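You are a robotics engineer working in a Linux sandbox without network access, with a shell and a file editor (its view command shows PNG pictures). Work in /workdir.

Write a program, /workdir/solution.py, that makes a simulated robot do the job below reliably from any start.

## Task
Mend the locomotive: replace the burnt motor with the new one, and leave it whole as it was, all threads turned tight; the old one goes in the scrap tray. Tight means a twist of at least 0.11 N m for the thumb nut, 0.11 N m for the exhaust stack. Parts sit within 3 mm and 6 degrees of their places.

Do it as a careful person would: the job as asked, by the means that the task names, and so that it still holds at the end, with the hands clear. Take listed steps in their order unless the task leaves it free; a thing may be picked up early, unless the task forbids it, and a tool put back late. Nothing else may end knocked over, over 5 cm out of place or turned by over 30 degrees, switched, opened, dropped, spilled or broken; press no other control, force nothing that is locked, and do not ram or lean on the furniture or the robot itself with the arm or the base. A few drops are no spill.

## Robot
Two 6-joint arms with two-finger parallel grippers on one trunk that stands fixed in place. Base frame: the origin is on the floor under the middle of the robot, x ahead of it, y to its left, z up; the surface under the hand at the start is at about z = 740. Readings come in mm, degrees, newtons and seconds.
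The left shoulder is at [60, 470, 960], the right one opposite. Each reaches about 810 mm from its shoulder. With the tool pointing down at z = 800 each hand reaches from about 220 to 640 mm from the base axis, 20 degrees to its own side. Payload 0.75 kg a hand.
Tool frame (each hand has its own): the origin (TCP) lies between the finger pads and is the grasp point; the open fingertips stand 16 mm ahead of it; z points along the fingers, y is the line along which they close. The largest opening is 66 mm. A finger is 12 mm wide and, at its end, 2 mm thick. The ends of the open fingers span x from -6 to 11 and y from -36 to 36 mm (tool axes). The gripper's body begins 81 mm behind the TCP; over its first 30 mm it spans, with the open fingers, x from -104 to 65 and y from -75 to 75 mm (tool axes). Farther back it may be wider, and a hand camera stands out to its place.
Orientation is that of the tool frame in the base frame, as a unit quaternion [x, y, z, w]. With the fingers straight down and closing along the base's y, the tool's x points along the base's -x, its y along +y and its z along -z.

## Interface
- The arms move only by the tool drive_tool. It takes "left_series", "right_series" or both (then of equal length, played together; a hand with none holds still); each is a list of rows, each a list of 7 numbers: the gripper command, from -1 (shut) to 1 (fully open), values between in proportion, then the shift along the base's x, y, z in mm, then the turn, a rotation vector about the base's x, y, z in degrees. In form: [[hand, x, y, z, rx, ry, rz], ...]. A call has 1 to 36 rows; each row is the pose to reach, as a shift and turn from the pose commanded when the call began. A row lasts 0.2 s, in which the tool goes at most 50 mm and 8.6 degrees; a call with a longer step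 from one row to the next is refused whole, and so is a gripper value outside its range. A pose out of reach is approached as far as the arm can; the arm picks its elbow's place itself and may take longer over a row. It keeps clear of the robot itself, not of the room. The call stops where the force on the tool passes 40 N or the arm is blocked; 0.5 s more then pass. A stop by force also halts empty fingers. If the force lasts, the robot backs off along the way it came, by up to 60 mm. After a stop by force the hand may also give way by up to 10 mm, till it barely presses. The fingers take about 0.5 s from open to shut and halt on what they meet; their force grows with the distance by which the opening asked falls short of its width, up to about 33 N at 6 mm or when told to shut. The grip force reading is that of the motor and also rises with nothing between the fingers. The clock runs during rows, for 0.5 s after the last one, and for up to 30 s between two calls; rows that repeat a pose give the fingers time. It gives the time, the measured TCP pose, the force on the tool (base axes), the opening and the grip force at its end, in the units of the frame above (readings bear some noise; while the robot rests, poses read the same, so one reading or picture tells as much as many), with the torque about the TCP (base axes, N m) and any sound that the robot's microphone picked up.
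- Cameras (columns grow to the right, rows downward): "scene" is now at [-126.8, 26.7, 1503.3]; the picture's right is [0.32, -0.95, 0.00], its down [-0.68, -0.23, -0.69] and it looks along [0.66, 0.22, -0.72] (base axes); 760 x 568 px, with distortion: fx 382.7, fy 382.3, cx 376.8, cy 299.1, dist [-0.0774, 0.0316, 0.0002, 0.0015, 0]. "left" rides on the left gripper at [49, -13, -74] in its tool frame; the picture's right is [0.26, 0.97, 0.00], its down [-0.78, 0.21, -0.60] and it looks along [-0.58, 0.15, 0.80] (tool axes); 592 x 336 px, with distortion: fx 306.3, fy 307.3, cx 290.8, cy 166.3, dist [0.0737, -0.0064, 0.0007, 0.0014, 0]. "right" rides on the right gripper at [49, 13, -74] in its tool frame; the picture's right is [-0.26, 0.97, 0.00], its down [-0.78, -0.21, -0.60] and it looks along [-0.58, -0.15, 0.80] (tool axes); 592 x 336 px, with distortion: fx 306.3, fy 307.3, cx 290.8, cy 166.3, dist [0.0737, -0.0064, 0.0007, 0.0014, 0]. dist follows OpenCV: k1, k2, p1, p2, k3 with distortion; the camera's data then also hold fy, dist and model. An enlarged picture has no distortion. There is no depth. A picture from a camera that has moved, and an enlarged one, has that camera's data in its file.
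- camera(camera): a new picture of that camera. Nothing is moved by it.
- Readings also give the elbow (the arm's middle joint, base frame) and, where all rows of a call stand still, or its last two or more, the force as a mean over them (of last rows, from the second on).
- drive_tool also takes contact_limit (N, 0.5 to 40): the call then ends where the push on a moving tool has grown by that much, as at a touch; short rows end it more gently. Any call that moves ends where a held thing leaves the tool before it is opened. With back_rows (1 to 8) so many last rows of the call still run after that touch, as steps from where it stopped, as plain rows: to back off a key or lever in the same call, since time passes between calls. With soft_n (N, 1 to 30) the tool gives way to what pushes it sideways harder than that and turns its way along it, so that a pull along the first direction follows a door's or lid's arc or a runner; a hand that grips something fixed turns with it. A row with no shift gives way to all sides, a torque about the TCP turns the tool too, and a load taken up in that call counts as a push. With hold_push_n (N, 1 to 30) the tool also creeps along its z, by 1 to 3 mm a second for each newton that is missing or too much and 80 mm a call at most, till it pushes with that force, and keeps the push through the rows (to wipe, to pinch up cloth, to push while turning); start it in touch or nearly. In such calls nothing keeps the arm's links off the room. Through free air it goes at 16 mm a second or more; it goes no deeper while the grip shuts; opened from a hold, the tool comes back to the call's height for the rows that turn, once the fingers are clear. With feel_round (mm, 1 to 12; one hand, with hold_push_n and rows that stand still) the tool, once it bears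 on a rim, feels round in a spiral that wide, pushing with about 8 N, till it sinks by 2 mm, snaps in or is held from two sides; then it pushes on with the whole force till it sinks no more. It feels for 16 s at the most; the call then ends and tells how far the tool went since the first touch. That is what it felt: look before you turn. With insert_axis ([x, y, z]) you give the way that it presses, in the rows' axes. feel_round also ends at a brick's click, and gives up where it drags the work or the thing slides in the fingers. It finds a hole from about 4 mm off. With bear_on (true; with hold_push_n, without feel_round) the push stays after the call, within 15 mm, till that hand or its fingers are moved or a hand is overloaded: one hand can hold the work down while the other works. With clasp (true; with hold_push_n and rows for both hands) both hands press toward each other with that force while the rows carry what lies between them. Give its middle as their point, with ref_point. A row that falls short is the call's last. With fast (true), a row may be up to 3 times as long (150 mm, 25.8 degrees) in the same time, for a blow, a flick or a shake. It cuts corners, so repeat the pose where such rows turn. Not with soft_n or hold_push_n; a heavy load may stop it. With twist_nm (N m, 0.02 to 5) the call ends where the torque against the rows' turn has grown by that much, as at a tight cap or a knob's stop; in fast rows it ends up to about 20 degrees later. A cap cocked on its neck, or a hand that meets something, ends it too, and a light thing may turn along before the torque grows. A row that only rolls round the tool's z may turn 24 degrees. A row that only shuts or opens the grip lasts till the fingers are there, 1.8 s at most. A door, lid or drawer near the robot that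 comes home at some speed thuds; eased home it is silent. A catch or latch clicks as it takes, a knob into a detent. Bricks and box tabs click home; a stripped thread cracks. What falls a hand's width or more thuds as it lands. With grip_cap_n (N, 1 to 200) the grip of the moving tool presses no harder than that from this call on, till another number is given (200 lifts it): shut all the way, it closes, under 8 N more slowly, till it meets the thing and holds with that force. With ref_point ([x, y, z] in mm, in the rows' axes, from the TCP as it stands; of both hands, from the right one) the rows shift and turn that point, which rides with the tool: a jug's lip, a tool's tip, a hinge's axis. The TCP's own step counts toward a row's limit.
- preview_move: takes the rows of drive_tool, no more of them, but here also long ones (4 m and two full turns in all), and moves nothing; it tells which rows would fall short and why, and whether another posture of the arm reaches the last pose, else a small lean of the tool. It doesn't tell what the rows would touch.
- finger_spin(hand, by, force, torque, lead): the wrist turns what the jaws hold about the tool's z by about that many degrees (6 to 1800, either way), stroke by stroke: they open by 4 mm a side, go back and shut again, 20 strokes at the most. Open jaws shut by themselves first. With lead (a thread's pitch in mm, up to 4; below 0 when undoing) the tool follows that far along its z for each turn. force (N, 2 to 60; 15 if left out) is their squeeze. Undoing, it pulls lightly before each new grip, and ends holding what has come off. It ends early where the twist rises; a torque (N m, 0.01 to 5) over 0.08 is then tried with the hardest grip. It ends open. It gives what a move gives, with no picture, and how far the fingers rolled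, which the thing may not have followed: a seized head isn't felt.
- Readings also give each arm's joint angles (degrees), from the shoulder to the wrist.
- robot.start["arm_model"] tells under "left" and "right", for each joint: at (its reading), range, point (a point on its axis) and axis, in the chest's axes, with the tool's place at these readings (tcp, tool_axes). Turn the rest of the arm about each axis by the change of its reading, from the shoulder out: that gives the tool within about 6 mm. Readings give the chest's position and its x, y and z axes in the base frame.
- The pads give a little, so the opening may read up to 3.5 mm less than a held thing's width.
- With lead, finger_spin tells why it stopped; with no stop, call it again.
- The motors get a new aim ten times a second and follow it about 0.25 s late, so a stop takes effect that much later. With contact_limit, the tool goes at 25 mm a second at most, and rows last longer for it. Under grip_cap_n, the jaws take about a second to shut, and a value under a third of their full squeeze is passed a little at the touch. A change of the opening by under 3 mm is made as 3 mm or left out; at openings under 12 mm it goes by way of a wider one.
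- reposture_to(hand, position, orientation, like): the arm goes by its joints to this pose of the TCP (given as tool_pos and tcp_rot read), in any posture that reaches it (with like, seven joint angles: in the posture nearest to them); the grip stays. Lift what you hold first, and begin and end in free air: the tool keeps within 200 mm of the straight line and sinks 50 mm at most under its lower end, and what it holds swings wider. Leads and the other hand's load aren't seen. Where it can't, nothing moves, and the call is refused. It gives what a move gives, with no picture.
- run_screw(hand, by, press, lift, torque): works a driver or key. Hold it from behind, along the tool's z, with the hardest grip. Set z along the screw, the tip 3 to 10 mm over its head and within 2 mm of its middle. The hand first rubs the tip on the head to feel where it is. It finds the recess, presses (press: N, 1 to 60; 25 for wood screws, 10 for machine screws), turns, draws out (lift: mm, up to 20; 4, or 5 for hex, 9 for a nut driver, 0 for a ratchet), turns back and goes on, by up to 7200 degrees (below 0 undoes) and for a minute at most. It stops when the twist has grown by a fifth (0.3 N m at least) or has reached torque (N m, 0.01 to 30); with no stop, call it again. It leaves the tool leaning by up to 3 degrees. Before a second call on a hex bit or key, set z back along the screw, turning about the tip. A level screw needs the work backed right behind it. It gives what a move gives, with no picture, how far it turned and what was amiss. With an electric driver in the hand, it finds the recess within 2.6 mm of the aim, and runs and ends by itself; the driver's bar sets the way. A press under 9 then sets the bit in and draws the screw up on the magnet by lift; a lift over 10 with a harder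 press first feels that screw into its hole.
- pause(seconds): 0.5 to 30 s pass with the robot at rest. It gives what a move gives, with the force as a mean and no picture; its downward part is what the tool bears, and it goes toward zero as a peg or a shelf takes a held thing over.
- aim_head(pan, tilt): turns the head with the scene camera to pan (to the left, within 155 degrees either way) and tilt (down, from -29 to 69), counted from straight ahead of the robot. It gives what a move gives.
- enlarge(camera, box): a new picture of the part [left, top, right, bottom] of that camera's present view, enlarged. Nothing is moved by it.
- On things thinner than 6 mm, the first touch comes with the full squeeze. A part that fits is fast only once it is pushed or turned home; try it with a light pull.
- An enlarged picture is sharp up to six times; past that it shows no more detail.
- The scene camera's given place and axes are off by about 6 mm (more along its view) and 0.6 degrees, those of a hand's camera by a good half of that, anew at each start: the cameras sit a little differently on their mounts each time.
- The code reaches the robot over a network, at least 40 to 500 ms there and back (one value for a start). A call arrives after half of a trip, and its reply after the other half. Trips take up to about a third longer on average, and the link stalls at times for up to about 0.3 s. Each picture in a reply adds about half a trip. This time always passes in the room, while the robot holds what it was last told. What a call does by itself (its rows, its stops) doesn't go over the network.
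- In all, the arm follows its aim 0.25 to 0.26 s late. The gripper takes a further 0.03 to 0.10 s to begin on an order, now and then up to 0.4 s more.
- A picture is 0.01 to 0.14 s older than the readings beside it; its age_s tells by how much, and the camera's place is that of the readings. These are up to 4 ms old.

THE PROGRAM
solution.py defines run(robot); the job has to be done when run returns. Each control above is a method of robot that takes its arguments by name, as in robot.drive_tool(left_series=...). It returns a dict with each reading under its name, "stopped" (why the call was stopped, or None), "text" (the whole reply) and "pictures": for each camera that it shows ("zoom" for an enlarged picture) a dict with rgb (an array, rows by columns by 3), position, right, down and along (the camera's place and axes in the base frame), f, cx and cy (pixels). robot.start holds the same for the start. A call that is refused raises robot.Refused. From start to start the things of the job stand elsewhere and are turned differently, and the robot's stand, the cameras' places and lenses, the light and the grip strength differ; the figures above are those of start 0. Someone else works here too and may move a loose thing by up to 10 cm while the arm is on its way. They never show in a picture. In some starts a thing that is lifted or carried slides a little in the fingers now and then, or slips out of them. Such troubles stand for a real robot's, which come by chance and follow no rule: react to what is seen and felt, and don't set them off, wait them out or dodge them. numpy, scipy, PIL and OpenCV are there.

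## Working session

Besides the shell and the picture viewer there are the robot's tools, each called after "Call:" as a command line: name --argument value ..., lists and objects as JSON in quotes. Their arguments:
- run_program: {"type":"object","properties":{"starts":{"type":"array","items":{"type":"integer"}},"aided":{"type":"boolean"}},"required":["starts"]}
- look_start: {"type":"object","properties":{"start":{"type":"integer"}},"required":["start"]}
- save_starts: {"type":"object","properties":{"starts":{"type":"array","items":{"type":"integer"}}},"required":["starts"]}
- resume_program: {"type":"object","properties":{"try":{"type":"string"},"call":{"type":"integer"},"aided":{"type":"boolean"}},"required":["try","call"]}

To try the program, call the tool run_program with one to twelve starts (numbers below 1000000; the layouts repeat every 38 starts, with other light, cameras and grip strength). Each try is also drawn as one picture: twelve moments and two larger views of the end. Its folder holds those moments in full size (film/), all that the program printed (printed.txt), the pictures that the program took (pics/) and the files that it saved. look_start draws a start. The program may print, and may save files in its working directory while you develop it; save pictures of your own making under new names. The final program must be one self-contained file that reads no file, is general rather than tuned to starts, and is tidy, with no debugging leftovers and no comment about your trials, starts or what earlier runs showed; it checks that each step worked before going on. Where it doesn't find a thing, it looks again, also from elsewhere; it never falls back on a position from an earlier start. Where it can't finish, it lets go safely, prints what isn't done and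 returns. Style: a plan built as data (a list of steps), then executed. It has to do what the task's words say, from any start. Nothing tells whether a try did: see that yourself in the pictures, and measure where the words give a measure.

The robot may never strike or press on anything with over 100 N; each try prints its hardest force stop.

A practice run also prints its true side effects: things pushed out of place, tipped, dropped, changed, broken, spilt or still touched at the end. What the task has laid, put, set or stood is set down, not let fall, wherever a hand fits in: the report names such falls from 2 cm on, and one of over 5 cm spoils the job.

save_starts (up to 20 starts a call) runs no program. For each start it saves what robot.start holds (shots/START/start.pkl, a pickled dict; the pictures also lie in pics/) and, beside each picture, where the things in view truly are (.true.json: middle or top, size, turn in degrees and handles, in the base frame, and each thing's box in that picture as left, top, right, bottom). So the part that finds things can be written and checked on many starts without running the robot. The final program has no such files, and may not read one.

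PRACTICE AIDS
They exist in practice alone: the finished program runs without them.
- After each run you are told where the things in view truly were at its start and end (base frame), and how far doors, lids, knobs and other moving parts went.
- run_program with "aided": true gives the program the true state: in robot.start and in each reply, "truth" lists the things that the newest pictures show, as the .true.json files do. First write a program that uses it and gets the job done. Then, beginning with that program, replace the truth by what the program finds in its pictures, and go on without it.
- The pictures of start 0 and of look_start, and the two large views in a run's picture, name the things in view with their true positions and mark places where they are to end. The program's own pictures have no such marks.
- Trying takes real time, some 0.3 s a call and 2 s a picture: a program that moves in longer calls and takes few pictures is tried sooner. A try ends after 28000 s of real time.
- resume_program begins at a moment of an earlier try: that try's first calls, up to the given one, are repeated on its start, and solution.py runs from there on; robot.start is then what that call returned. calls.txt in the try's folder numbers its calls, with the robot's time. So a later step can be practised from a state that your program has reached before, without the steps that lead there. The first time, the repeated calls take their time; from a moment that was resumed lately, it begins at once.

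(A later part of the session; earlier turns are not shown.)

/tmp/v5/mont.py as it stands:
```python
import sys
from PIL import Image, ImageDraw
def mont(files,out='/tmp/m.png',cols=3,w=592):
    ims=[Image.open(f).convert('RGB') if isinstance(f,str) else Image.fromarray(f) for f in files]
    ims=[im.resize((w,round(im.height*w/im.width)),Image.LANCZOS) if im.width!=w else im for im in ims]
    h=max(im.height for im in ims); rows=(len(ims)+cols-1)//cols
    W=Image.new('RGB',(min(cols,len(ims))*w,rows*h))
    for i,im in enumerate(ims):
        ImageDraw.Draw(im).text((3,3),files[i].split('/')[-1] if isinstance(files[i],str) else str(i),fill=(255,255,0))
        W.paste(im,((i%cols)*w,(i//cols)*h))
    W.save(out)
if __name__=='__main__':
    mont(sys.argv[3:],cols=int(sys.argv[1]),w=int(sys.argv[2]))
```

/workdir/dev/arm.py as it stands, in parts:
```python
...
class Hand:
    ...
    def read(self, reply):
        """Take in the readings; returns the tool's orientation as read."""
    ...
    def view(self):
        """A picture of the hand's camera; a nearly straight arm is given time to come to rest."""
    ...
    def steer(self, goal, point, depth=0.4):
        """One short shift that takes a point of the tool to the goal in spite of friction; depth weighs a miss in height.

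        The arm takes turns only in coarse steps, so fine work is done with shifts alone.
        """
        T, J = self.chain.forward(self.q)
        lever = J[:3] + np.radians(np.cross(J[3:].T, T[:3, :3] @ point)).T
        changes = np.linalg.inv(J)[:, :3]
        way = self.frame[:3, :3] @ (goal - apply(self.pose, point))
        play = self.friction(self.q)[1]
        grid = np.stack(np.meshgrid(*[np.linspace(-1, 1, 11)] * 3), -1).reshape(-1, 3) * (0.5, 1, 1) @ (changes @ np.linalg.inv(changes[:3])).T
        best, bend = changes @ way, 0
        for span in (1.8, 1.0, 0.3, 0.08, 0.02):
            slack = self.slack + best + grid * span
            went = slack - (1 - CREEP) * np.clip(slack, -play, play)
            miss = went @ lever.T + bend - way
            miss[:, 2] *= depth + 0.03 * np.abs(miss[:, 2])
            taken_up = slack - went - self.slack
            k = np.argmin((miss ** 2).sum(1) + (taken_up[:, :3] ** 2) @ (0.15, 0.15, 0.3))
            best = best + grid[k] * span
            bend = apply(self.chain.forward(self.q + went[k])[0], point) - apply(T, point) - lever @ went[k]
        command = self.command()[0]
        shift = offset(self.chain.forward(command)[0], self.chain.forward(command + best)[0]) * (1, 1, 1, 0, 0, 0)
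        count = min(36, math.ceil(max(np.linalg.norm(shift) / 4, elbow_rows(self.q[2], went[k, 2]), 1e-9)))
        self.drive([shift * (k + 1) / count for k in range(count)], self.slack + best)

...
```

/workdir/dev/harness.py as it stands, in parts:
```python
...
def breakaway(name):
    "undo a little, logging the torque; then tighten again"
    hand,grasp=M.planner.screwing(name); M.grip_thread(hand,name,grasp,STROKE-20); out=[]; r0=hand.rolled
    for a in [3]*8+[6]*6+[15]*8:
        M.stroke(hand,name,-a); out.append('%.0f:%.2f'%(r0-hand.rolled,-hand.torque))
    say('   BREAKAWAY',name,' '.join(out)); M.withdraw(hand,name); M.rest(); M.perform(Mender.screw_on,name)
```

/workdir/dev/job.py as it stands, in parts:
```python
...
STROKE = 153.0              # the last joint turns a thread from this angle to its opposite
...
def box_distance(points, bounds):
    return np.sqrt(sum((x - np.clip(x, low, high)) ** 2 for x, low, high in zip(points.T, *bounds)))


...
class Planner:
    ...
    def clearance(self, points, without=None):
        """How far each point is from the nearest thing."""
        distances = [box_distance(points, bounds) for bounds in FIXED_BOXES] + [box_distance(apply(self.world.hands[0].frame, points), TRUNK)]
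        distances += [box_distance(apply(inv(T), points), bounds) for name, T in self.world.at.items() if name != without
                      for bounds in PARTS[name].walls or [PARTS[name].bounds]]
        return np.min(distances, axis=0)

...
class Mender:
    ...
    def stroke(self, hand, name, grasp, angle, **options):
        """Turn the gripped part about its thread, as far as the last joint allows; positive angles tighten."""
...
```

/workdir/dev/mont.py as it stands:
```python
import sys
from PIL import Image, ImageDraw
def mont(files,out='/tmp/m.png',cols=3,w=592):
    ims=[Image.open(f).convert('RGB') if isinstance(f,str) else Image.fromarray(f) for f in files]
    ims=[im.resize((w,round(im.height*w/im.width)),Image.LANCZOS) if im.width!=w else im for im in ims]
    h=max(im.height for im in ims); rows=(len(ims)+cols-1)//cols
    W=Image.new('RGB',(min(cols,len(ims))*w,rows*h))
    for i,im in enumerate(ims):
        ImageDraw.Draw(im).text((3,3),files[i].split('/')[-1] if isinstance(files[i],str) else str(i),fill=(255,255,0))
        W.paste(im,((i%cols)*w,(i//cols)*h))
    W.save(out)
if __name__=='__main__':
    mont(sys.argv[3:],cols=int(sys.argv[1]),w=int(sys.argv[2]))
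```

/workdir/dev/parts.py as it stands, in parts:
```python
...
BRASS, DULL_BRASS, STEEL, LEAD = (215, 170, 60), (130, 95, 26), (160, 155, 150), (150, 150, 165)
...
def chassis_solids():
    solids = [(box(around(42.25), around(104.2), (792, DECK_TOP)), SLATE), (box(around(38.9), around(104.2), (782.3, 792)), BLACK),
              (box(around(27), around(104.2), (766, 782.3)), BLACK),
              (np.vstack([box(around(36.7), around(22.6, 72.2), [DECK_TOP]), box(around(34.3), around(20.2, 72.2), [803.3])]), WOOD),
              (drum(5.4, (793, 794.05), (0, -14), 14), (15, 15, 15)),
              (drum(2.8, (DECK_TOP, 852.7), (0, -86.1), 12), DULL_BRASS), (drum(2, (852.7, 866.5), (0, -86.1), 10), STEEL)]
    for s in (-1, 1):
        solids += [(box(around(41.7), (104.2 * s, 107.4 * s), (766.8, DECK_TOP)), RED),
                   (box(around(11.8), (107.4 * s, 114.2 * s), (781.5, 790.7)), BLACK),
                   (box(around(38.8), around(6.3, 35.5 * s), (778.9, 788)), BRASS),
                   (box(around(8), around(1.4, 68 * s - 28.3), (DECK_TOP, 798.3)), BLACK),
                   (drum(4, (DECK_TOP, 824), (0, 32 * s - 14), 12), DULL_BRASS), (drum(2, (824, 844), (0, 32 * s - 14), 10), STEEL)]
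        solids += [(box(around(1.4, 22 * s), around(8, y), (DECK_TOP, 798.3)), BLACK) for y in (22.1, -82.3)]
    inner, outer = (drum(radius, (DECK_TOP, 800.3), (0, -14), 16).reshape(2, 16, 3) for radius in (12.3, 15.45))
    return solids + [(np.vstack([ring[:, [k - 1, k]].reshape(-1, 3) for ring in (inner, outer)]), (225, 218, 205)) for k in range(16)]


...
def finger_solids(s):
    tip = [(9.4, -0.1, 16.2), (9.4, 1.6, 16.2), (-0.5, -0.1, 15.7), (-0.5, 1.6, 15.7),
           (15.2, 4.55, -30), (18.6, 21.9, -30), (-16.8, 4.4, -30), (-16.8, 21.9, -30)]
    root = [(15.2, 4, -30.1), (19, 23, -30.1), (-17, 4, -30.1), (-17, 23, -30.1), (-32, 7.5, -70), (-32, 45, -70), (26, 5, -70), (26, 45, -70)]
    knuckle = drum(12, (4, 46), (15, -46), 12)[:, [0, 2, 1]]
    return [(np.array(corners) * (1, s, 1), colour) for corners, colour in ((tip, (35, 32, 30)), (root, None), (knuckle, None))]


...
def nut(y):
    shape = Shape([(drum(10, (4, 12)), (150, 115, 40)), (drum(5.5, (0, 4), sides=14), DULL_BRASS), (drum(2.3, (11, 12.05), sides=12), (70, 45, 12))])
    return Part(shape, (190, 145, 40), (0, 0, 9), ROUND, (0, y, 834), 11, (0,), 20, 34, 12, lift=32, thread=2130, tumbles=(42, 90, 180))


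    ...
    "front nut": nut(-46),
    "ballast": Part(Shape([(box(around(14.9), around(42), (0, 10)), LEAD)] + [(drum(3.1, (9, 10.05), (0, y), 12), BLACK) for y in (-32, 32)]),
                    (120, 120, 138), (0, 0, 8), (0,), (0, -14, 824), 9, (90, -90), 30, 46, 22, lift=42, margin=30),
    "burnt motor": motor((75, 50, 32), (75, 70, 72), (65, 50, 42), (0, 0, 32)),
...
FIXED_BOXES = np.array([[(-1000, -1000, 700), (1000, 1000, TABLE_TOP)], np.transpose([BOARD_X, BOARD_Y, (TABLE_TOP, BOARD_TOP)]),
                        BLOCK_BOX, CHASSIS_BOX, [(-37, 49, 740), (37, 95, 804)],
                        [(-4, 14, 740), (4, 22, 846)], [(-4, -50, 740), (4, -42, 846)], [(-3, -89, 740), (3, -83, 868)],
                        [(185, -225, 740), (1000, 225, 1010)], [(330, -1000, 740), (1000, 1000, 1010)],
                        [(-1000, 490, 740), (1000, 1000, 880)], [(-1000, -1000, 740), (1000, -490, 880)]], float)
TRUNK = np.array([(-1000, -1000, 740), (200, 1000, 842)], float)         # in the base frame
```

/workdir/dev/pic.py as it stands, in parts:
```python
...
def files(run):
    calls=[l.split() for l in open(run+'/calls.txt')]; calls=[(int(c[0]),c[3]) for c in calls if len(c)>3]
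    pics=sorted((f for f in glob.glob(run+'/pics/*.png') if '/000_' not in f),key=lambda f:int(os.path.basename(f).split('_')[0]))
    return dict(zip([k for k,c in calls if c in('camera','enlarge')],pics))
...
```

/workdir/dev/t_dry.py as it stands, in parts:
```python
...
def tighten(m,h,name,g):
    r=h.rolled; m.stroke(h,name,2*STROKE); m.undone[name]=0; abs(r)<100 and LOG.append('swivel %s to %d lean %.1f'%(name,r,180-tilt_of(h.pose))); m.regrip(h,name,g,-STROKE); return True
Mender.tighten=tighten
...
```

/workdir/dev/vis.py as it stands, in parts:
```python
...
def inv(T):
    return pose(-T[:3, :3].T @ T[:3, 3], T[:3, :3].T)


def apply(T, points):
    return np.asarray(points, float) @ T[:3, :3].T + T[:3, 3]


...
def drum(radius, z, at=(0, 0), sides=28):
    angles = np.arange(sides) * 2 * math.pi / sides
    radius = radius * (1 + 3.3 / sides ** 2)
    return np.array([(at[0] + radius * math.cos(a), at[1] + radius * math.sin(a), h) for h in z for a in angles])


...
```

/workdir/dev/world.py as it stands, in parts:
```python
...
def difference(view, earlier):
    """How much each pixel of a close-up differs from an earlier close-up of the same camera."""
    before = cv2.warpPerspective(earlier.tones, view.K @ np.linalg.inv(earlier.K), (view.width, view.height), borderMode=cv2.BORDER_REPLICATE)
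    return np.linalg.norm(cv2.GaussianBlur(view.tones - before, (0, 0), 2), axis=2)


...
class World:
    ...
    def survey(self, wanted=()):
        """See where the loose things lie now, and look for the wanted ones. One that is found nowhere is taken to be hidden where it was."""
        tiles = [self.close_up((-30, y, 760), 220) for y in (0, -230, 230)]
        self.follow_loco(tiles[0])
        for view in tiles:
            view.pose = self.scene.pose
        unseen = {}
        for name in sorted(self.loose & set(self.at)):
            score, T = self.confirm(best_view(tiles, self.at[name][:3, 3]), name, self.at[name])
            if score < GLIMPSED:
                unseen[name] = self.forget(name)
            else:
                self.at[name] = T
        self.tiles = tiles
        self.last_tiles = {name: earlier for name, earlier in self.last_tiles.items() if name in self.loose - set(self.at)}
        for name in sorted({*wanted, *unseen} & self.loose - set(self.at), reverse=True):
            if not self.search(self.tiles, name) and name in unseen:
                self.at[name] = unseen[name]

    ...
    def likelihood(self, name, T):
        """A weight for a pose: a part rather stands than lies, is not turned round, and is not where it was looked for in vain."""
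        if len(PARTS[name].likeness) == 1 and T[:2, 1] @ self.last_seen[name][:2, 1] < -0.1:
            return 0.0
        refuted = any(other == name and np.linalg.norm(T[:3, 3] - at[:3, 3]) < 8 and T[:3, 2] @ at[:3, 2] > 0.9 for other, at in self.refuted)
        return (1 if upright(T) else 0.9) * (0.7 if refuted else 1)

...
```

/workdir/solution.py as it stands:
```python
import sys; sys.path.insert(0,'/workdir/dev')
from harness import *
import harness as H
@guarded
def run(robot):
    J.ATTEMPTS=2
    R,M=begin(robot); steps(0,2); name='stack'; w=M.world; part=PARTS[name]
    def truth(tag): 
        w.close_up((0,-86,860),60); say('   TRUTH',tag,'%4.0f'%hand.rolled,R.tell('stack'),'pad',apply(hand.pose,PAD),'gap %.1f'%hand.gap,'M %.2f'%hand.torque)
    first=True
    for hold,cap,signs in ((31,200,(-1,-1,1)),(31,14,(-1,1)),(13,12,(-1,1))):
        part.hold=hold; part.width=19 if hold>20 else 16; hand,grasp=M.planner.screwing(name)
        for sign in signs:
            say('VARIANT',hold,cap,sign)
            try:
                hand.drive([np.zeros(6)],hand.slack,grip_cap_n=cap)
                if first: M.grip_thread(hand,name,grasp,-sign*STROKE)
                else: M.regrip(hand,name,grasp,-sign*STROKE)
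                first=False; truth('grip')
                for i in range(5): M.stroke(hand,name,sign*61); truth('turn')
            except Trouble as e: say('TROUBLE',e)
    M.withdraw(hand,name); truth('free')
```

```bash
cd /workdir; python - <<'EOF'
def sub(f,a,b):
    s=open(f).read(); assert s.count(a)==1,(f,a,s.count(a)); open(f,'w').write(s.replace(a,b))
P,J,W,A='dev/parts.py','dev/job.py','dev/world.py','dev/arm.py'
sub(P,"(-17, 23, -30.1), (-32, 7.5, -70)","(-17, 23, -30.1),\n            (-32, 7.5, -70)")
sub(P,"DULL_BRASS), (drum(2.3, (11, 12.05)","DULL_BRASS),\n                   (drum(2.3, (11, 12.05)")
sub(P,"(0, 10)), LEAD)] + [(drum(3.1","(0, 10)), LEAD)]\n                          + [(drum(3.1")
sub(A,"""        grid = np.stack(np.meshgrid(*[np.linspace(-1, 1, 11)] * 3), -1).reshape(-1, 3) * (0.5, 1, 1) @ (changes @ np.linalg.inv(changes[:3])).T
""","""        grid = np.stack(np.meshgrid(*[np.linspace(-1, 1, 11)] * 3), -1).reshape(-1, 3) * (0.5, 1, 1)
        grid = grid @ (changes @ np.linalg.inv(changes[:3])).T
""")
sub(W,"""    before = cv2.warpPerspective(earlier.tones, view.K @ np.linalg.inv(earlier.K), (view.width, view.height), borderMode=cv2.BORDER_REPLICATE)
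""","""    mapping = view.K @ np.linalg.inv(earlier.K)
    before = cv2.warpPerspective(earlier.tones, mapping, (view.width, view.height), borderMode=cv2.BORDER_REPLICATE)
""")
sub(W,"See where the loose things lie now, and look for the wanted ones. One that is found nowhere is taken to be hidden where it was.","See where the loose things lie now, and look for the wanted ones. One that shows nowhere counts as hidden where it was.")
sub(W,"""        refuted = any(other == name and np.linalg.norm(T[:3, 3] - at[:3, 3]) < 8 and T[:3, 2] @ at[:3, 2] > 0.9 for other, at in self.refuted)
""","""        refuted = any(np.linalg.norm(T[:3, 3] - at[:3, 3]) < 8 and T[:3, 2] @ at[:3, 2] > 0.9
                      for other, at in self.refuted if other == name)
""")
sub(J,"""        distances = [box_distance(points, bounds) for bounds in FIXED_BOXES] + [box_distance(apply(self.world.hands[0].frame, points), TRUNK)]
""","""        distances = [box_distance(points, bounds) for bounds in FIXED_BOXES]
        distances += [box_distance(apply(self.world.hands[0].frame, points), TRUNK)]
""")
sub('dev/t_dry.py',"m.stroke(h,name,2*STROKE)","m.stroke(h,name,g,2*STROKE)")
sub('dev/harness.py',"M.stroke(hand,name,-a)","M.stroke(hand,name,grasp,-a)")
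EOF
python dev/build.py; awk 'length>140' solution.py; export OMP_NUM_THREADS=1; cd dev; (python t_dry.py 29 0 4 | cut -c1-600 &  python t_dry.py 20 1 6 | cut -c1-600; wait)
```

```text
20 None [485. -45.] 7s {'bend': (0.51, 'set_aside/set_down:bo'), 'J3': (24, 'take/travel:re'), 'viewJ3': (33, 'seat/hover:re')} ['swivel rear nut to 27 lean 8.9']
1 None [435.  55.] 8s {'bend': (0.6, 'set_aside/set_down:bo'), 'J3': (24, 'rest/travel:fr'), 'viewJ3': (39, 'seat/hover:fr')} ['swivel front nut to 26 lean 5.1']
6 None [435.   5.] 7s {'bend': (0.47, 'set_aside/set_down:bo'), 'J3': (26, 'rest/travel:ba'), 'viewJ3': (41, 'start_thread/seat:re')} ['swivel rear nut to 25 lean 2.8']
29 None [485. 105.] 7s {'bend': (0.59, 'set_aside/set_down:bo'), 'J3': (25, 'set_down/travel:st'), 'viewJ3': (30, 'seat/hover:st')} ['via bu l+26(107,144) t0>0 c1.0', 'swivel front nut to 26 lean 4.6']
0 None [435. 105.] 8s {'bend': (0.59, 'fetch/take:bu'), 'J3': (24, 'rest/travel:re'), 'viewJ3': (39, 'grip_thread/take:st')} ['via bu l+26(106,145) t0>0 c1.0']
4 None [435. -45.] 10s {'bend': (0.39, 'fetch/set_down:ne'), 'J3': (34, 'take/travel:re'), 'viewJ3': (37, 'put_on/seat:ca')} ['via ne l+102(114,-78) t90>90 c1.0', 'via ne l-48(62,-115) t90>0 c1.0', 'swivel rear nut to 25 lean 2.4']
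```

```bash
cd /workdir; for m in vis parts arm world job; do cp dev/$m.py dev/${m}_v9.py; done; cp solution.py dev/solution_v9.py; python -c "import solution; print(len(solution.PLAN))"; rm -rf __pycache__
```

```text
15
```

Call:
run_program --starts '[30,31,32,33,34,35,36,37,219,58]'

```text
start 30: the program ran to its end; ended at 1752 s after 1295 calls; force stops 0; side effects: none; picture: runs/062_start30/film.png
truly, at the start (base frame, mm): new motor middle [465.0, 213.0, 774.0], turned 161.0 degrees; engine bonnet middle [385.0, -23.0, 825.0], turned -90.0 degrees; locomotive cab middle [385.0, 73.0, 846.0], turned -90.0 degrees; exhaust stack middle [385.0, -81.0, 872.0], turned -90.0 degrees; scrap tray top [435.0, -285.0, 756.0], turned 90.0 degrees; locomotive chassis middle [385.0, 5.0, 814.0], turned -90.0 degrees; locomotive project board middle [350.0, 5.0, 760.0], turned -90.0 degrees; scrap tray middle [435.0, -285.0, 763.0], turned -90.0 degrees; locomotive leaflet middle [660.0, -19.0, 873.0], turned -92.0 degrees
truly, at the end (base frame, mm): engine bonnet middle [385.0, -23.0, 825.0], turned -90.0 degrees; locomotive cab middle [386.0, 73.0, 846.0], turned -91.0 degrees; exhaust stack middle [385.0, -81.0, 872.0], turned -24.0 degrees; burnt motor middle [435.0, -288.0, 778.0], turned -128.0 degrees; scrap tray top [435.0, -285.0, 756.0], turned 90.0 degrees; duster middle [480.0, 563.0, 757.0], its own corners [[500.0, 575.0, 741.0], [548.0, 633.0, 741.0], [475.0, 615.0, 743.0], [454.0, 460.0, 742.0]], 33% lying open; green t-shirt middle [551.0, -597.0, 776.0], its own corners (two of the hem, then the upper outer ends) [[631.0, -600.0, 743.0], [556.0, -619.0, 741.0], [533.0, -497.0, 741.0], [611.0, -668.0, 743.0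]], the middle of its top edge [458.0, -543.0, 742.0], 17% lying open; scrap tray middle [435.0, -285.0, 763.0], turned -90.0 degrees
The front nut took a twist of 0.24 N m.
The rear nut took a twist of 0.31 N m.
The stack took a twist of 0.17 N m.
The motor is replaced and the locomotive is whole again.

start 31: the program ran to its end; ended at 1735 s after 1295 calls; force stops 0; side effects: none; picture: runs/062_start31/film.png
truly, at the start (base frame, mm): new motor middle [380.0, 237.0, 774.0], turned -98.0 degrees; engine bonnet middle [435.0, -23.0, 825.0], turned -90.0 degrees; locomotive cab middle [435.0, 73.0, 846.0], turned -90.0 degrees; exhaust stack middle [435.0, -81.0, 872.0], turned -90.0 degrees; scrap tray top [485.0, -285.0, 756.0], turned 90.0 degrees; locomotive chassis middle [435.0, 5.0, 814.0], turned -90.0 degrees; locomotive project board middle [400.0, 5.0, 760.0], turned -90.0 degrees; scrap tray middle [485.0, -285.0, 763.0], turned -90.0 degrees; locomotive leaflet middle [698.0, 36.0, 873.0], turned -88.0 degrees
truly, at the end (base frame, mm): engine bonnet middle [436.0, -24.0, 825.0], turned -90.0 degrees; locomotive cab middle [436.0, 72.0, 846.0], turned -90.0 degrees; exhaust stack middle [435.0, -82.0, 872.0], turned 136.0 degrees; burnt motor middle [488.0, -282.0, 778.0], turned 20.0 degrees; scrap tray top [485.0, -285.0, 756.0], turned 90.0 degrees; duster middle [530.0, 563.0, 757.0], its own corners [[550.0, 575.0, 741.0], [598.0, 633.0, 741.0], [525.0, 615.0, 743.0], [504.0, 460.0, 742.0]], 33% lying open; scrap tray middle [485.0, -285.0, 763.0], turned -90.0 degrees; green t-shirt middle [601.0, -597.0, 776.0], its own corners (two of the hem, then the upper outer ends) [[681.0, -600.0, 743.0], [606.0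, -619.0, 741.0], [583.0, -497.0, 741.0], [661.0, -668.0, 743.0]], the middle of its top edge [508.0, -543.0, 742.0], 17% lying open
Trouble with the rear nut: stopped in row 13 (left hand): the held thing left the tool; the commanded pose is now the measured one.
The front nut took a twist of 0.18 N m.
The rear nut took a twist of 0.23 N m.
The stack took a twist of 0.22 N m.
The motor is replaced and the locomotive is whole again.

start 32: the program ran to its end; ended at 2052 s after 1363 calls; force stops 0; side effects: none; picture: runs/062_start32/film.png
truly, at the start (base frame, mm): new motor middle [450.0, 374.0, 774.0], turned -48.0 degrees; engine bonnet middle [485.0, 77.0, 825.0], turned -90.0 degrees; locomotive cab middle [485.0, 173.0, 846.0], turned -90.0 degrees; exhaust stack middle [485.0, 19.0, 872.0], turned -90.0 degrees; scrap tray top [535.0, -185.0, 756.0], turned 90.0 degrees; locomotive chassis middle [485.0, 105.0, 814.0], turned -90.0 degrees; locomotive project board middle [450.0, 105.0, 760.0], turned -90.0 degrees; scrap tray middle [535.0, -185.0, 763.0], turned -90.0 degrees; locomotive leaflet middle [743.0, 92.0, 873.0], turned -92.0 degrees
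truly, at the end (base frame, mm): engine bonnet middle [485.0, 77.0, 825.0], turned -91.0 degrees; locomotive cab middle [486.0, 172.0, 846.0], turned -90.0 degrees; exhaust stack middle [485.0, 19.0, 872.0], turned -125.0 degrees; burnt motor middle [535.0, -186.0, 778.0], turned -103.0 degrees; scrap tray top [535.0, -185.0, 756.0], turned 90.0 degrees; duster middle [580.0, 663.0, 757.0], its own corners [[599.0, 675.0, 741.0], [648.0, 733.0, 741.0], [575.0, 715.0, 743.0], [554.0, 561.0, 742.0]], 33% lying open; green t-shirt middle [652.0, -496.0, 776.0], its own corners (two of the hem, then the upper outer ends) [[731.0, -500.0, 743.0], [656.0, -519.0, 741.0], [633.0, -397.0, 741.0], [711.0, -567.0, 743.0]], the middle of its top edge [558.0, -443.0, 742.0], 17% lying open
The front nut took a twist of 0.23 N m.
The rear nut took a twist of 0.22 N m.
The stack took a twist of 0.29 N m.
The motor is replaced and the locomotive is whole again.

start 33: the program ran to its end; ended at 1878 s after 1410 calls; force stops 0; side effects: none; picture: runs/062_start33/film.png
truly, at the start (base frame, mm): new motor middle [472.0, 212.0, 774.0], turned 68.0 degrees; engine bonnet middle [485.0, -73.0, 825.0], turned -90.0 degrees; locomotive cab middle [485.0, 23.0, 846.0], turned -90.0 degrees; exhaust stack middle [485.0, -131.0, 872.0], turned -90.0 degrees; scrap tray top [535.0, -335.0, 756.0], turned 90.0 degrees; locomotive chassis middle [485.0, -45.0, 814.0], turned -90.0 degrees; locomotive project board middle [450.0, -45.0, 760.0], turned -90.0 degrees; scrap tray middle [535.0, -335.0, 763.0], turned -90.0 degrees
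truly, at the end (base frame, mm): engine bonnet middle [485.0, -74.0, 825.0], turned -90.0 degrees; locomotive cab middle [485.0, 22.0, 846.0], turned -90.0 degrees; exhaust stack middle [485.0, -132.0, 872.0], turned 60.0 degrees; burnt motor middle [537.0, -333.0, 778.0], turned 30.0 degrees; scrap tray top [535.0, -335.0, 756.0], turned 90.0 degrees; duster middle [580.0, 513.0, 757.0], its own corners [[600.0, 525.0, 741.0], [648.0, 583.0, 741.0], [575.0, 565.0, 743.0], [554.0, 410.0, 742.0]], 33% lying open; scrap tray middle [535.0, -335.0, 763.0], turned -90.0 degrees; green t-shirt middle [651.0, -647.0, 776.0], its own corners (two of the hem, then the upper outer ends) [[731.0, -650.0, 743.0], [656.0, -669.0, 741.0], [633.0, -547.0, 741.0], [711.0, -718.0, 743.0]], the middle of its top edge [558.0, -593.0, 742.0], 17% lying open
The front nut took a twist of 0.27 N m.
The rear nut took a twist of 0.20 N m.
The stack took a twist of 0.22 N m.
The motor is replaced and the locomotive is whole again.

start 34: the program ran to its end; ended at 1731 s after 1365 calls; force stops 0; side effects: none; picture: runs/062_start34/film.png
truly, at the start (base frame, mm): new motor middle [562.0, 118.0, 774.0], turned -58.0 degrees; engine bonnet middle [485.0, -123.0, 825.0], turned -90.0 degrees; locomotive cab middle [485.0, -27.0, 846.0], turned -90.0 degrees; exhaust stack middle [485.0, -181.0, 872.0], turned -90.0 degrees; scrap tray top [535.0, -385.0, 756.0], turned 90.0 degrees; locomotive chassis middle [485.0, -95.0, 814.0], turned -90.0 degrees; locomotive project board middle [450.0, -95.0, 760.0], turned -90.0 degrees; scrap tray middle [535.0, -385.0, 763.0], turned -90.0 degrees; locomotive leaflet middle [727.0, -133.0, 873.0], turned -90.0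 degrees
truly, at the end (base frame, mm): new motor middle [486.0, -108.0, 801.0], turned 87.0 degrees; engine bonnet middle [486.0, -122.0, 825.0], turned -90.0 degrees; locomotive cab middle [486.0, -27.0, 846.0], turned -90.0 degrees; exhaust stack middle [486.0, -180.0, 872.0], turned 136.0 degrees; burnt motor middle [535.0, -385.0, 778.0], turned -149.0 degrees; scrap tray top [535.0, -385.0, 756.0], turned 90.0 degrees; scrap tray middle [535.0, -385.0, 763.0], turned -90.0 degrees; duster middle [580.0, 463.0, 757.0], its own corners [[600.0, 475.0, 741.0], [648.0, 533.0, 741.0], [575.0, 515.0, 743.0], [554.0, 360.0, 742.0]], 33% lying open
The front nut took a twist of 0.21 N m.
The rear nut took a twist of 0.24 N m.
The stack took a twist of 0.24 N m.
The motor is replaced and the locomotive is whole again.

start 35: the program ran to its end; ended at 1168 s after 757 calls; force stops 0; side effects: none; picture: runs/062_start35/film.png
truly, at the start (base frame, mm): new motor middle [450.0, 329.0, 774.0], turned -137.0 degrees; engine bonnet middle [385.0, 27.0, 825.0], turned -90.0 degrees; locomotive cab middle [385.0, 123.0, 846.0], turned -90.0 degrees; exhaust stack middle [385.0, -31.0, 872.0], turned -90.0 degrees; scrap tray top [435.0, -235.0, 756.0], turned 90.0 degrees; locomotive chassis middle [385.0, 55.0, 814.0], turned -90.0 degrees; scrap tray middle [435.0, -235.0, 763.0], turned -90.0 degrees; locomotive project board middle [350.0, 55.0, 760.0], turned -90.0 degrees; locomotive leaflet middle [639.0, 52.0, 873.0], turned -93.0 degrees
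truly, at the end (base frame, mm): new motor middle [385.0, 40.0, 801.0], turned -167.0 degrees; ballast weight middle [452.0, 137.0, 757.0], turned -90.0 degrees; engine bonnet middle [333.0, -166.0, 783.0], turned -90.0 degrees; locomotive cab middle [292.0, 316.0, 804.0], turned -90.0 degrees; thumb nut middle [483.0, 246.0, 758.0], turned -21.0 degrees; thumb nut middle [439.0, 320.0, 758.0], turned -117.0 degrees; exhaust stack middle [288.0, -151.0, 768.0], turned -135.0 degrees; burnt motor middle [431.0, -235.0, 778.0], turned 31.0 degrees; scrap tray top [435.0, -235.0, 756.0], turned 90.0 degrees; duster middle [480.0, 613.0, 757.0], its own corners [[500.0, 625.0, 741.0], [548.0, 683.0, 741.0], [475.0, 665.0, 743.0], [454.0, 510.0, 742.0]], 33% lying open; green t-shirt middle [551.0, -547.0, 776.0], its own corners (two of the hem, then the upper outer ends) [[631.0, -550.0, 743.0], [556.0, -569.0, 741.0], [533.0, -447.0, 741.0], [611.0, -618.0, 743.0]], the middle of its top edge [458.0, -493.0, 742.0], 17% lying open; scrap tray middle [435.0, -235.0, 763.0], turned -90.0 degrees
Trouble with the ballast: the ballast is not where it was.
Trouble with the ballast: the ballast is not where it was.
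Trouble with the ballast: no hand has the room or the reach.
Trouble with the ballast: no hand has the room or the reach.
Trouble with the ballast: no hand has the room or the reach.
Not done: put on: ballast; screw on: front nut; screw on: rear nut; put on: bonnet; screw on: stack; put on: cab

start 36: the program ran to its end; ended at 1587 s after 1185 calls; force stops 0; side effects: none; picture: runs/062_start36/film.png
truly, at the start (base frame, mm): new motor middle [420.0, 268.0, 774.0], turned 118.0 degrees; engine bonnet middle [385.0, -23.0, 825.0], turned -90.0 degrees; locomotive cab middle [385.0, 73.0, 846.0], turned -90.0 degrees; exhaust stack middle [385.0, -81.0, 872.0], turned -90.0 degrees; scrap tray top [435.0, -285.0, 756.0], turned 90.0 degrees; locomotive chassis middle [385.0, 5.0, 814.0], turned -90.0 degrees; locomotive project board middle [350.0, 5.0, 760.0], turned -90.0 degrees; scrap tray middle [435.0, -285.0, 763.0], turned -90.0 degrees; locomotive leaflet middle [646.0, 6.0, 873.0], turned -93.0 degrees
truly, at the end (base frame, mm): engine bonnet middle [385.0, -23.0, 825.0], turned -90.0 degrees; locomotive cab middle [385.0, 72.0, 846.0], turned -90.0 degrees; exhaust stack middle [385.0, -81.0, 872.0], turned 29.0 degrees; burnt motor middle [433.0, -284.0, 778.0], turned -120.0 degrees; scrap tray top [435.0, -285.0, 756.0], turned 90.0 degrees; duster middle [480.0, 563.0, 757.0], its own corners [[500.0, 575.0, 741.0], [548.0, 633.0, 741.0], [475.0, 615.0, 743.0], [454.0, 460.0, 742.0]], 33% lying open; green t-shirt middle [551.0, -597.0, 776.0], its own corners (two of the hem, then the upper outer ends) [[631.0, -600.0, 743.0], [556.0, -619.0, 741.0], [533.0, -497.0, 741.0], [611.0, -668.0, 743.0]], the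 middle of its top edge [458.0, -543.0, 742.0], 17% lying open; scrap tray middle [435.0, -285.0, 763.0], turned -90.0 degrees
The front nut took a twist of 0.24 N m.
The rear nut took a twist of 0.18 N m.
The stack took a twist of 0.29 N m.
The motor is replaced and the locomotive is whole again.

start 37: the program ran to its end; ended at 1582 s after 1232 calls; force stops 0; side effects: none; picture: runs/062_start37/film.png
truly, at the start (base frame, mm): new motor middle [398.0, 243.0, 774.0], turned -112.0 degrees; engine bonnet middle [435.0, 27.0, 825.0], turned -90.0 degrees; locomotive cab middle [435.0, 123.0, 846.0], turned -90.0 degrees; exhaust stack middle [435.0, -31.0, 872.0], turned -90.0 degrees; scrap tray top [485.0, -235.0, 756.0], turned 90.0 degrees; scrap tray middle [485.0, -235.0, 763.0], turned -90.0 degrees; locomotive chassis middle [435.0, 55.0, 814.0], turned -90.0 degrees; locomotive project board middle [400.0, 55.0, 760.0], turned -90.0 degrees; locomotive leaflet middle [698.0, 25.0, 873.0], turned -95.0 degrees
truly, at the end (base frame, mm): engine bonnet middle [435.0, 27.0, 825.0], turned -90.0 degrees; locomotive cab middle [435.0, 123.0, 846.0], turned -90.0 degrees; exhaust stack middle [434.0, -31.0, 872.0], turned -143.0 degrees; burnt motor middle [484.0, -231.0, 778.0], turned 91.0 degrees; scrap tray top [485.0, -235.0, 756.0], turned 90.0 degrees; duster middle [530.0, 613.0, 757.0], its own corners [[550.0, 625.0, 741.0], [598.0, 683.0, 741.0], [525.0, 665.0, 743.0], [504.0, 511.0, 742.0]], 33% lying open; green t-shirt middle [602.0, -546.0, 776.0], its own corners (two of the hem, then the upper outer ends) [[681.0, -550.0, 743.0], [606.0, -569.0, 741.0], [583.0, -447.0, 741.0], [661.0, -618.0, 743.0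]], the middle of its top edge [508.0, -493.0, 742.0], 17% lying open; scrap tray middle [485.0, -235.0, 763.0], turned -90.0 degrees
The front nut took a twist of 0.35 N m.
The rear nut took a twist of 0.23 N m.
Trouble with the bonnet: the bonnet is not where it was.
The stack took a twist of 0.30 N m.
The motor is replaced and the locomotive is whole again.

start 219: the program ran to its end; ended at 2074 s after 1450 calls; force stops 0; side effects: none; picture: runs/062_start219/film.png
truly, at the start (base frame, mm): new motor middle [471.0, 348.0, 774.0], turned -18.0 degrees; engine bonnet middle [485.0, 77.0, 825.0], turned -90.0 degrees; locomotive cab middle [485.0, 173.0, 846.0], turned -90.0 degrees; exhaust stack middle [485.0, 19.0, 872.0], turned -90.0 degrees; scrap tray top [535.0, -185.0, 756.0], turned 90.0 degrees; locomotive chassis middle [485.0, 105.0, 814.0], turned -90.0 degrees; locomotive project board middle [450.0, 105.0, 760.0], turned -90.0 degrees; scrap tray middle [535.0, -185.0, 763.0], turned -90.0 degrees
truly, at the end (base frame, mm): engine bonnet middle [485.0, 76.0, 825.0], turned -90.0 degrees; locomotive cab middle [485.0, 172.0, 846.0], turned -90.0 degrees; exhaust stack middle [485.0, 18.0, 872.0], turned -147.0 degrees; burnt motor middle [527.0, -190.0, 778.0], turned -122.0 degrees; scrap tray top [535.0, -185.0, 756.0], turned 90.0 degrees; duster middle [580.0, 663.0, 757.0], its own corners [[600.0, 675.0, 741.0], [648.0, 733.0, 741.0], [575.0, 715.0, 743.0], [554.0, 560.0, 742.0]], 33% lying open; green t-shirt middle [651.0, -497.0, 776.0], its own corners (two of the hem, then the upper outer ends) [[731.0, -500.0, 743.0], [656.0, -519.0, 741.0], [633.0, -397.0, 741.0], [711.0, -568.0, 743.0]],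 the middle of its top edge [558.0, -443.0, 742.0], 17% lying open
Trouble with the new motor: stopped in row 6 (left hand): the held thing left the tool; the commanded pose is now the measured one.
The front nut took a twist of 0.25 N m.
The rear nut took a twist of 0.22 N m.
The stack took a twist of 0.22 N m.
The motor is replaced and the locomotive is whole again.

start 58: the program ran to its end; ended at 2191 s after 1449 calls; force stops 0; side effects: none; picture: runs/062_start58/film.png
truly, at the start (base frame, mm): new motor middle [433.0, 200.0, 774.0], turned -167.0 degrees; engine bonnet middle [485.0, -73.0, 825.0], turned -90.0 degrees; locomotive cab middle [485.0, 23.0, 846.0], turned -90.0 degrees; exhaust stack middle [485.0, -131.0, 872.0], turned -90.0 degrees; scrap tray top [535.0, -335.0, 756.0], turned 90.0 degrees; locomotive chassis middle [485.0, -45.0, 814.0], turned -90.0 degrees; locomotive project board middle [450.0, -45.0, 760.0], turned -90.0 degrees; scrap tray middle [535.0, -335.0, 763.0], turned -90.0 degrees; locomotive leaflet middle [755.0, -65.0, 873.0], turned -83.0 degrees
truly, at the end (base frame, mm): engine bonnet middle [486.0, -73.0, 825.0], turned -90.0 degrees; locomotive cab middle [485.0, 22.0, 846.0], turned -90.0 degrees; exhaust stack middle [486.0, -131.0, 872.0], turned 59.0 degrees; burnt motor middle [535.0, -332.0, 778.0], turned 30.0 degrees; scrap tray top [535.0, -335.0, 756.0], turned 90.0 degrees; scrap tray middle [535.0, -335.0, 763.0], turned -90.0 degrees; duster middle [580.0, 513.0, 757.0], its own corners [[600.0, 525.0, 741.0], [648.0, 583.0, 741.0], [575.0, 565.0, 743.0], [554.0, 411.0, 742.0]], 33% lying open
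Trouble with the new motor: the new motor is not where it was.
The front nut took a twist of 0.16 N m.
The rear nut took a twist of 0.26 N m.
The stack took a twist of 0.24 N m.
The motor is replaced and the locomotive is whole again.
```

View /workdir/runs/062_start35/film.png

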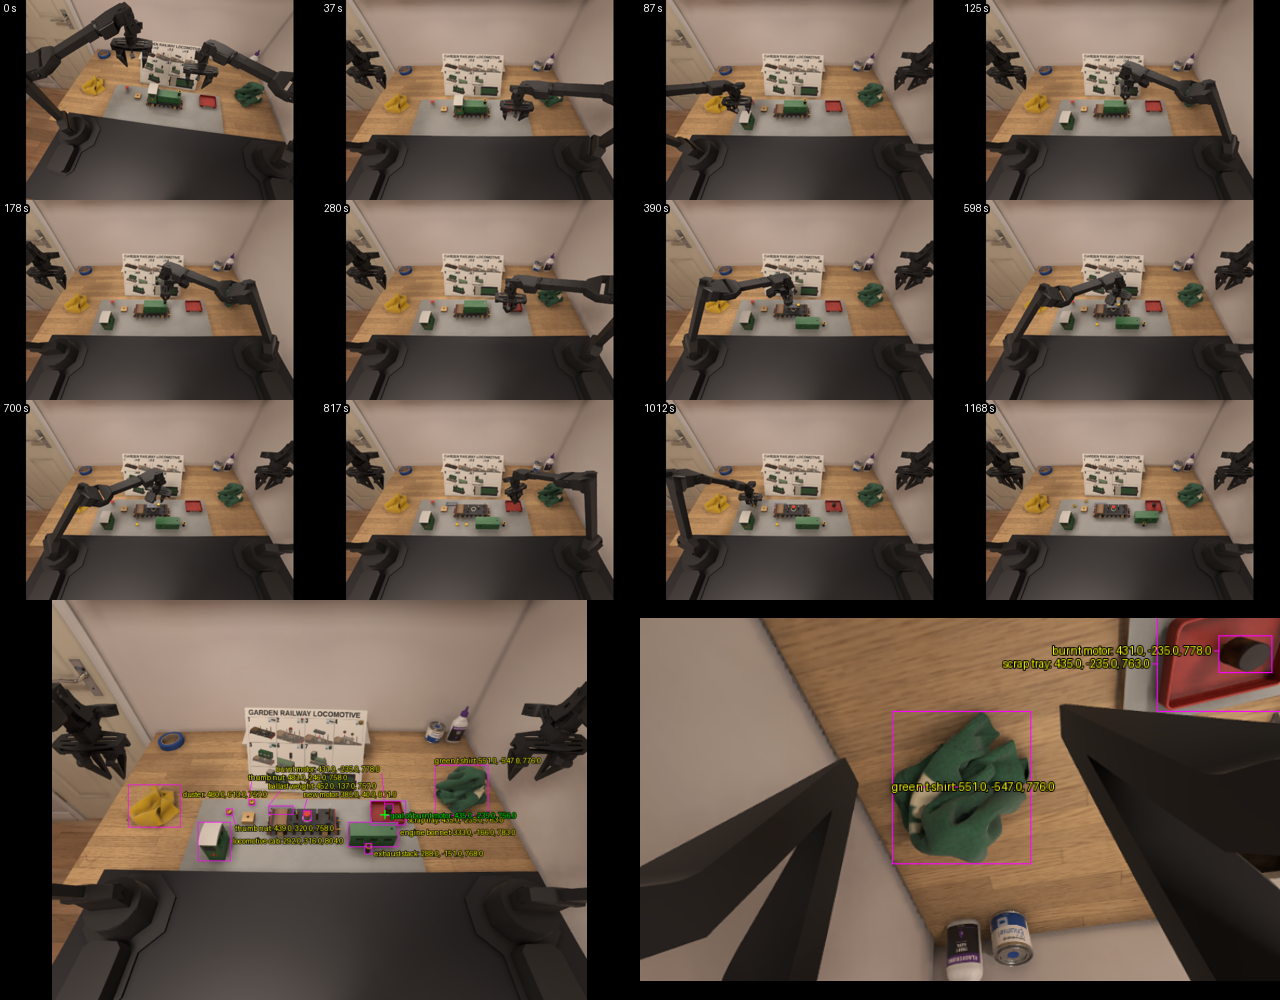

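```bash
cd /workdir; tail -75 runs/062_start35/calls.txt | cut -c1-200; ls runs/062_start35/pics | tail -70 | tr '\n' ' '; cat dev/pic.py dev/off.py
```

```text
683 1047.7 s drive_tool
684 1049.2 s drive_tool
685 1050.2 s drive_tool
686 1050.5 s camera
687 1052.1 s drive_tool
688 1054.1 s drive_tool
689 1055.0 s reposture_to
690 1056.2 s drive_tool
691 1057.9 s drive_tool
692 1059.4 s drive_tool
693 1063.0 s drive_tool
694 1064.0 s reposture_to
695 1064.3 s enlarge
696 1064.7 s enlarge
697 1065.1 s enlarge
698 1070.7 s drive_tool
699 1072.3 s drive_tool
700 1072.5 s camera
701 1074.1 s drive_tool
702 1075.5 s drive_tool
703 1076.7 s drive_tool
704 1078.3 s drive_tool
705 1079.5 s drive_tool
706 1080.6 s drive_tool
707 1082.1 s drive_tool
708 1083.3 s drive_tool
709 1084.8 s drive_tool
710 1086.0 s drive_tool
711 1087.2 s drive_tool
712 1088.2 s drive_tool
713 1089.5 s drive_tool
714 1093.9 s drive_tool
715 1094.9 s drive_tool
716 1095.2 s camera
717 1096.7 s drive_tool
718 1098.7 s drive_tool
719 1099.7 s reposture_to
720 1100.9 s drive_tool
721 1102.3 s drive_tool
722 1103.9 s drive_tool
723 1109.9 s drive_tool
724 1110.8 s reposture_to
725 1111.1 s enlarge
726 1111.5 s enlarge
727 1111.9 s enlarge
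728 1114.0 s enlarge
729 1114.4 s enlarge
730 1114.8 s enlarge
731 1119.7 s drive_tool
732 1119.9 s camera
733 1122.2 s drive_tool
734 1122.4 s camera
735 1126.1 s drive_tool
736 1127.2 s reposture_to
737 1130.9 s drive_tool
738 1131.2 s camera
739 1134.0 s drive_tool
740 1134.2 s camera
741 1139.5 s drive_tool
742 1140.6 s reposture_to
743 1141.0 s enlarge
744 1141.4 s enlarge
745 1141.8 s enlarge
746 1146.6 s drive_tool
747 1146.9 s camera
748 1148.9 s drive_tool
749 1149.1 s camera
750 1152.8 s drive_tool
751 1153.8 s reposture_to
752 1157.4 s drive_tool
753 1157.7 s camera
754 1160.5 s drive_tool
755 1160.7 s camera
756 1166.4 s drive_tool
757 1167.4 s reposture_to
673_zoom.json 673_zoom.png 676_left.json 676_left.png 681_left.json 681_left.png 683_left.json 683_left.png 687_right.json 687_right.png 689_right.json 689_right.png 695_left.json 695_left.png 710_left.json 710_left.png 720_zoom.json 720_zoom.png 721_zoom.json 721_zoom.png 722_zoom.json 722_zoom.png 726_right.json 726_right.png 743_right.json 743_right.png 752_zoom.json 752_zoom.png 753_zoom.json 753_zoom.png 754_zoom.json 754_zoom.png 758_left.json 758_left.png 774_left.json 774_left.png 783_zoom.json 783_zoom.png 784_zoom.json 784_zoom.png 785_zoom.json 785_zoom.png 786_zoom.json 786_zoom.png 787_zoom.json 787_zoom.png 788_zoom.json 788_zoom.png 790_left.json 790_left.png 792_left.json 792_left.png 797_right.json 797_right.png 799_right.json 799_right.png 802_zoom.json 802_zoom.png 803_zoom.json 803_zoom.png 804_zoom.json 804_zoom.png 806_left.json 806_left.png 808_left.json 808_left.png 812_right.json 812_right.png 814_right.json 814_right.png """pic.py RUN call... : montage of the pictures of these calls"""
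import sys,glob,os,subprocess
def files(run):
    calls=[l.split() for l in open(run+'/calls.txt')]; calls=[(int(c[0]),c[3]) for c in calls if len(c)>3]
    pics=sorted((f for f in glob.glob(run+'/pics/*.png') if '/000_' not in f),key=lambda f:int(os.path.basename(f).split('_')[0]))
    return dict(zip([k for k,c in calls if c in('camera','enlarge')],pics))
if __name__=='__main__':
    F=files(sys.argv[1]); fs=[F[int(n)] for n in sys.argv[2:]]; print(fs)
    subprocess.run([sys.executable,'/workdir/dev/mont.py','3' if len(fs)>4 else '2','640' if len(fs)>4 else '760']+fs)
"""offline: load a checkpoint without a robot"""
import pickle, sys, time
from job import *
from dbg import draw
from mont import mont
np.set_printoptions(precision=2,suppress=True,linewidth=200)
class Fake:
    Refused=ValueError
    def __init__(s,n=11): s.start=pickle.load(open('/workdir/shots/%d/start.pkl'%n,'rb'))
def restore(f):
    d=pickle.load(open(f,'rb')); M=Mender(Fake())
    for h,s in zip(M.hands,d['hands']): s['chain'].links=h.chain.links; s['chain'].length=h.chain.length; h.__dict__.update(s)
    M.world.__dict__.update(d['world'])
    if d['held']: M.world.held=([h for h in M.hands if h.name==d['held'][0]][0],)+tuple(d['held'][1:])
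    return M
def overlay(view,things,names,F,k=2):
    B=[(sh,F.motion@T if n in names else T) for n,(sh,T) in things.items()]
    return draw(view,B,[i for i,n in enumerate(things) if n in names],k=k,text='%.2f'%F.score)
```

```bash
cd /workdir; grep -n -E "camera|enlarge" runs/062_start35/calls.txt | awk '{printf "%s:%s:%s ",$1,$2,substr($4,1,1)}' | sed 's/[0-9]*:\([0-9]*:\)/\1/g' | tr ' ' '\n' | tail -72 | tr '\n' ' '; echo; python - <<'EOF'
import sys; sys.path.insert(0,'dev')
from pic import files
F=files('runs/062_start35'); print([(k,v.split('/')[-1][:-4]) for k,v in F.items() if k>520])
EOF
```

```text
427:660.9:c 440:681.8:c 453:701.8:c 465:718.1:c 472:729.2:c 481:743.2:e 482:743.6:e 483:744.0:e 487:752.5:c 499:768.3:c 508:782.1:e 509:782.5:e 510:782.9:e 513:794.2:c 528:816.9:c 537:830.5:e 538:830.8:e 539:831.2:e 540:831.6:e 544:838.0:c 560:859.4:c 562:862.3:c 563:862.9:e 565:864.7:c 566:865.3:e 586:892.6:e 587:893.5:e 588:894.0:e 589:894.4:e 593:901.9:c 599:911.2:e 600:911.7:e 601:912.0:e 604:920.6:c 610:933.8:c 616:943.8:e 617:944.2:e 618:944.6:e 621:951.3:c 625:960.7:c 627:963.0:c 631:971.1:c 633:974.1:c 639:987.4:c 654:1007.2:c 663:1019.6:e 664:1019.9:e 665:1020.3:e 669:1029.1:c 686:1050.5:c 695:1064.3:e 696:1064.7:e 697:1065.1:e 700:1072.5:c 716:1095.2:c 725:1111.1:e 726:1111.5:e 727:1111.9:e 728:1114.0:e 729:1114.4:e 730:1114.8:e 732:1119.9:c 734:1122.4:c 738:1131.2:c 740:1134.2:c 743:1141.0:e 744:1141.4:e 745:1141.8:e 747:1146.9:c 749:1149.1:c 753:1157.7:c 755:1160.7:c 
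[(528, '580_right'), (537, '590_zoom'), (538, '591_zoom'), (539, '592_zoom'), (540, '593_zoom'), (544, '597_left'), (560, '613_left'), (562, '616_left'), (563, '617_zoom'), (565, '619_left'), (566, '620_zoom'), (586, '640_zoom'), (587, '641_zoom'), (588, '642_zoom'), (589, '643_zoom'), (593, '647_left'), (599, '654_zoom'), (600, '655_zoom'), (601, '656_zoom'), (604, '659_left'), (610, '665_left'), (616, '671_zoom'), (617, '672_zoom'), (618, '673_zoom'), (621, '676_left'), (625, '681_left'), (627, '683_left'), (631, '687_right'), (633, '689_right'), (639, '695_left'), (654, '710_left'), (663, '720_zoom'), (664, '721_zoom'), (665, '722_zoom'), (669, '726_right'), (686, '743_right'), (695, '752_zoom'), (696, '753_zoom'), (697, '754_zoom'), (700, '758_left'), (716, '774_left'), (725, '783_zoom'), (726, '784_zoom'), (727, '785_zoom'), (728, '786_zoom'), (729, '787_zoom'), (730, '788_zoom'), (732, '790_left'), (734, '792_left'), (738, '797_right'), (740, '799_right'), (743, '802_zoom'), (744, '803_zoom'), (745, '804_zoom'), (747, '806_left'), (749, '808_left'), (753, '812_right'), (755, '814_right')]
```

```bash
cd /workdir; python dev/pic.py runs/062_start35 481 508 587 593 599 604 610 616 639
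```

```text
['runs/062_start35/pics/532_zoom.png', 'runs/062_start35/pics/560_zoom.png', 'runs/062_start35/pics/641_zoom.png', 'runs/062_start35/pics/647_left.png', 'runs/062_start35/pics/654_zoom.png', 'runs/062_start35/pics/659_left.png', 'runs/062_start35/pics/665_left.png', 'runs/062_start35/pics/671_zoom.png', 'runs/062_start35/pics/695_left.png']
```

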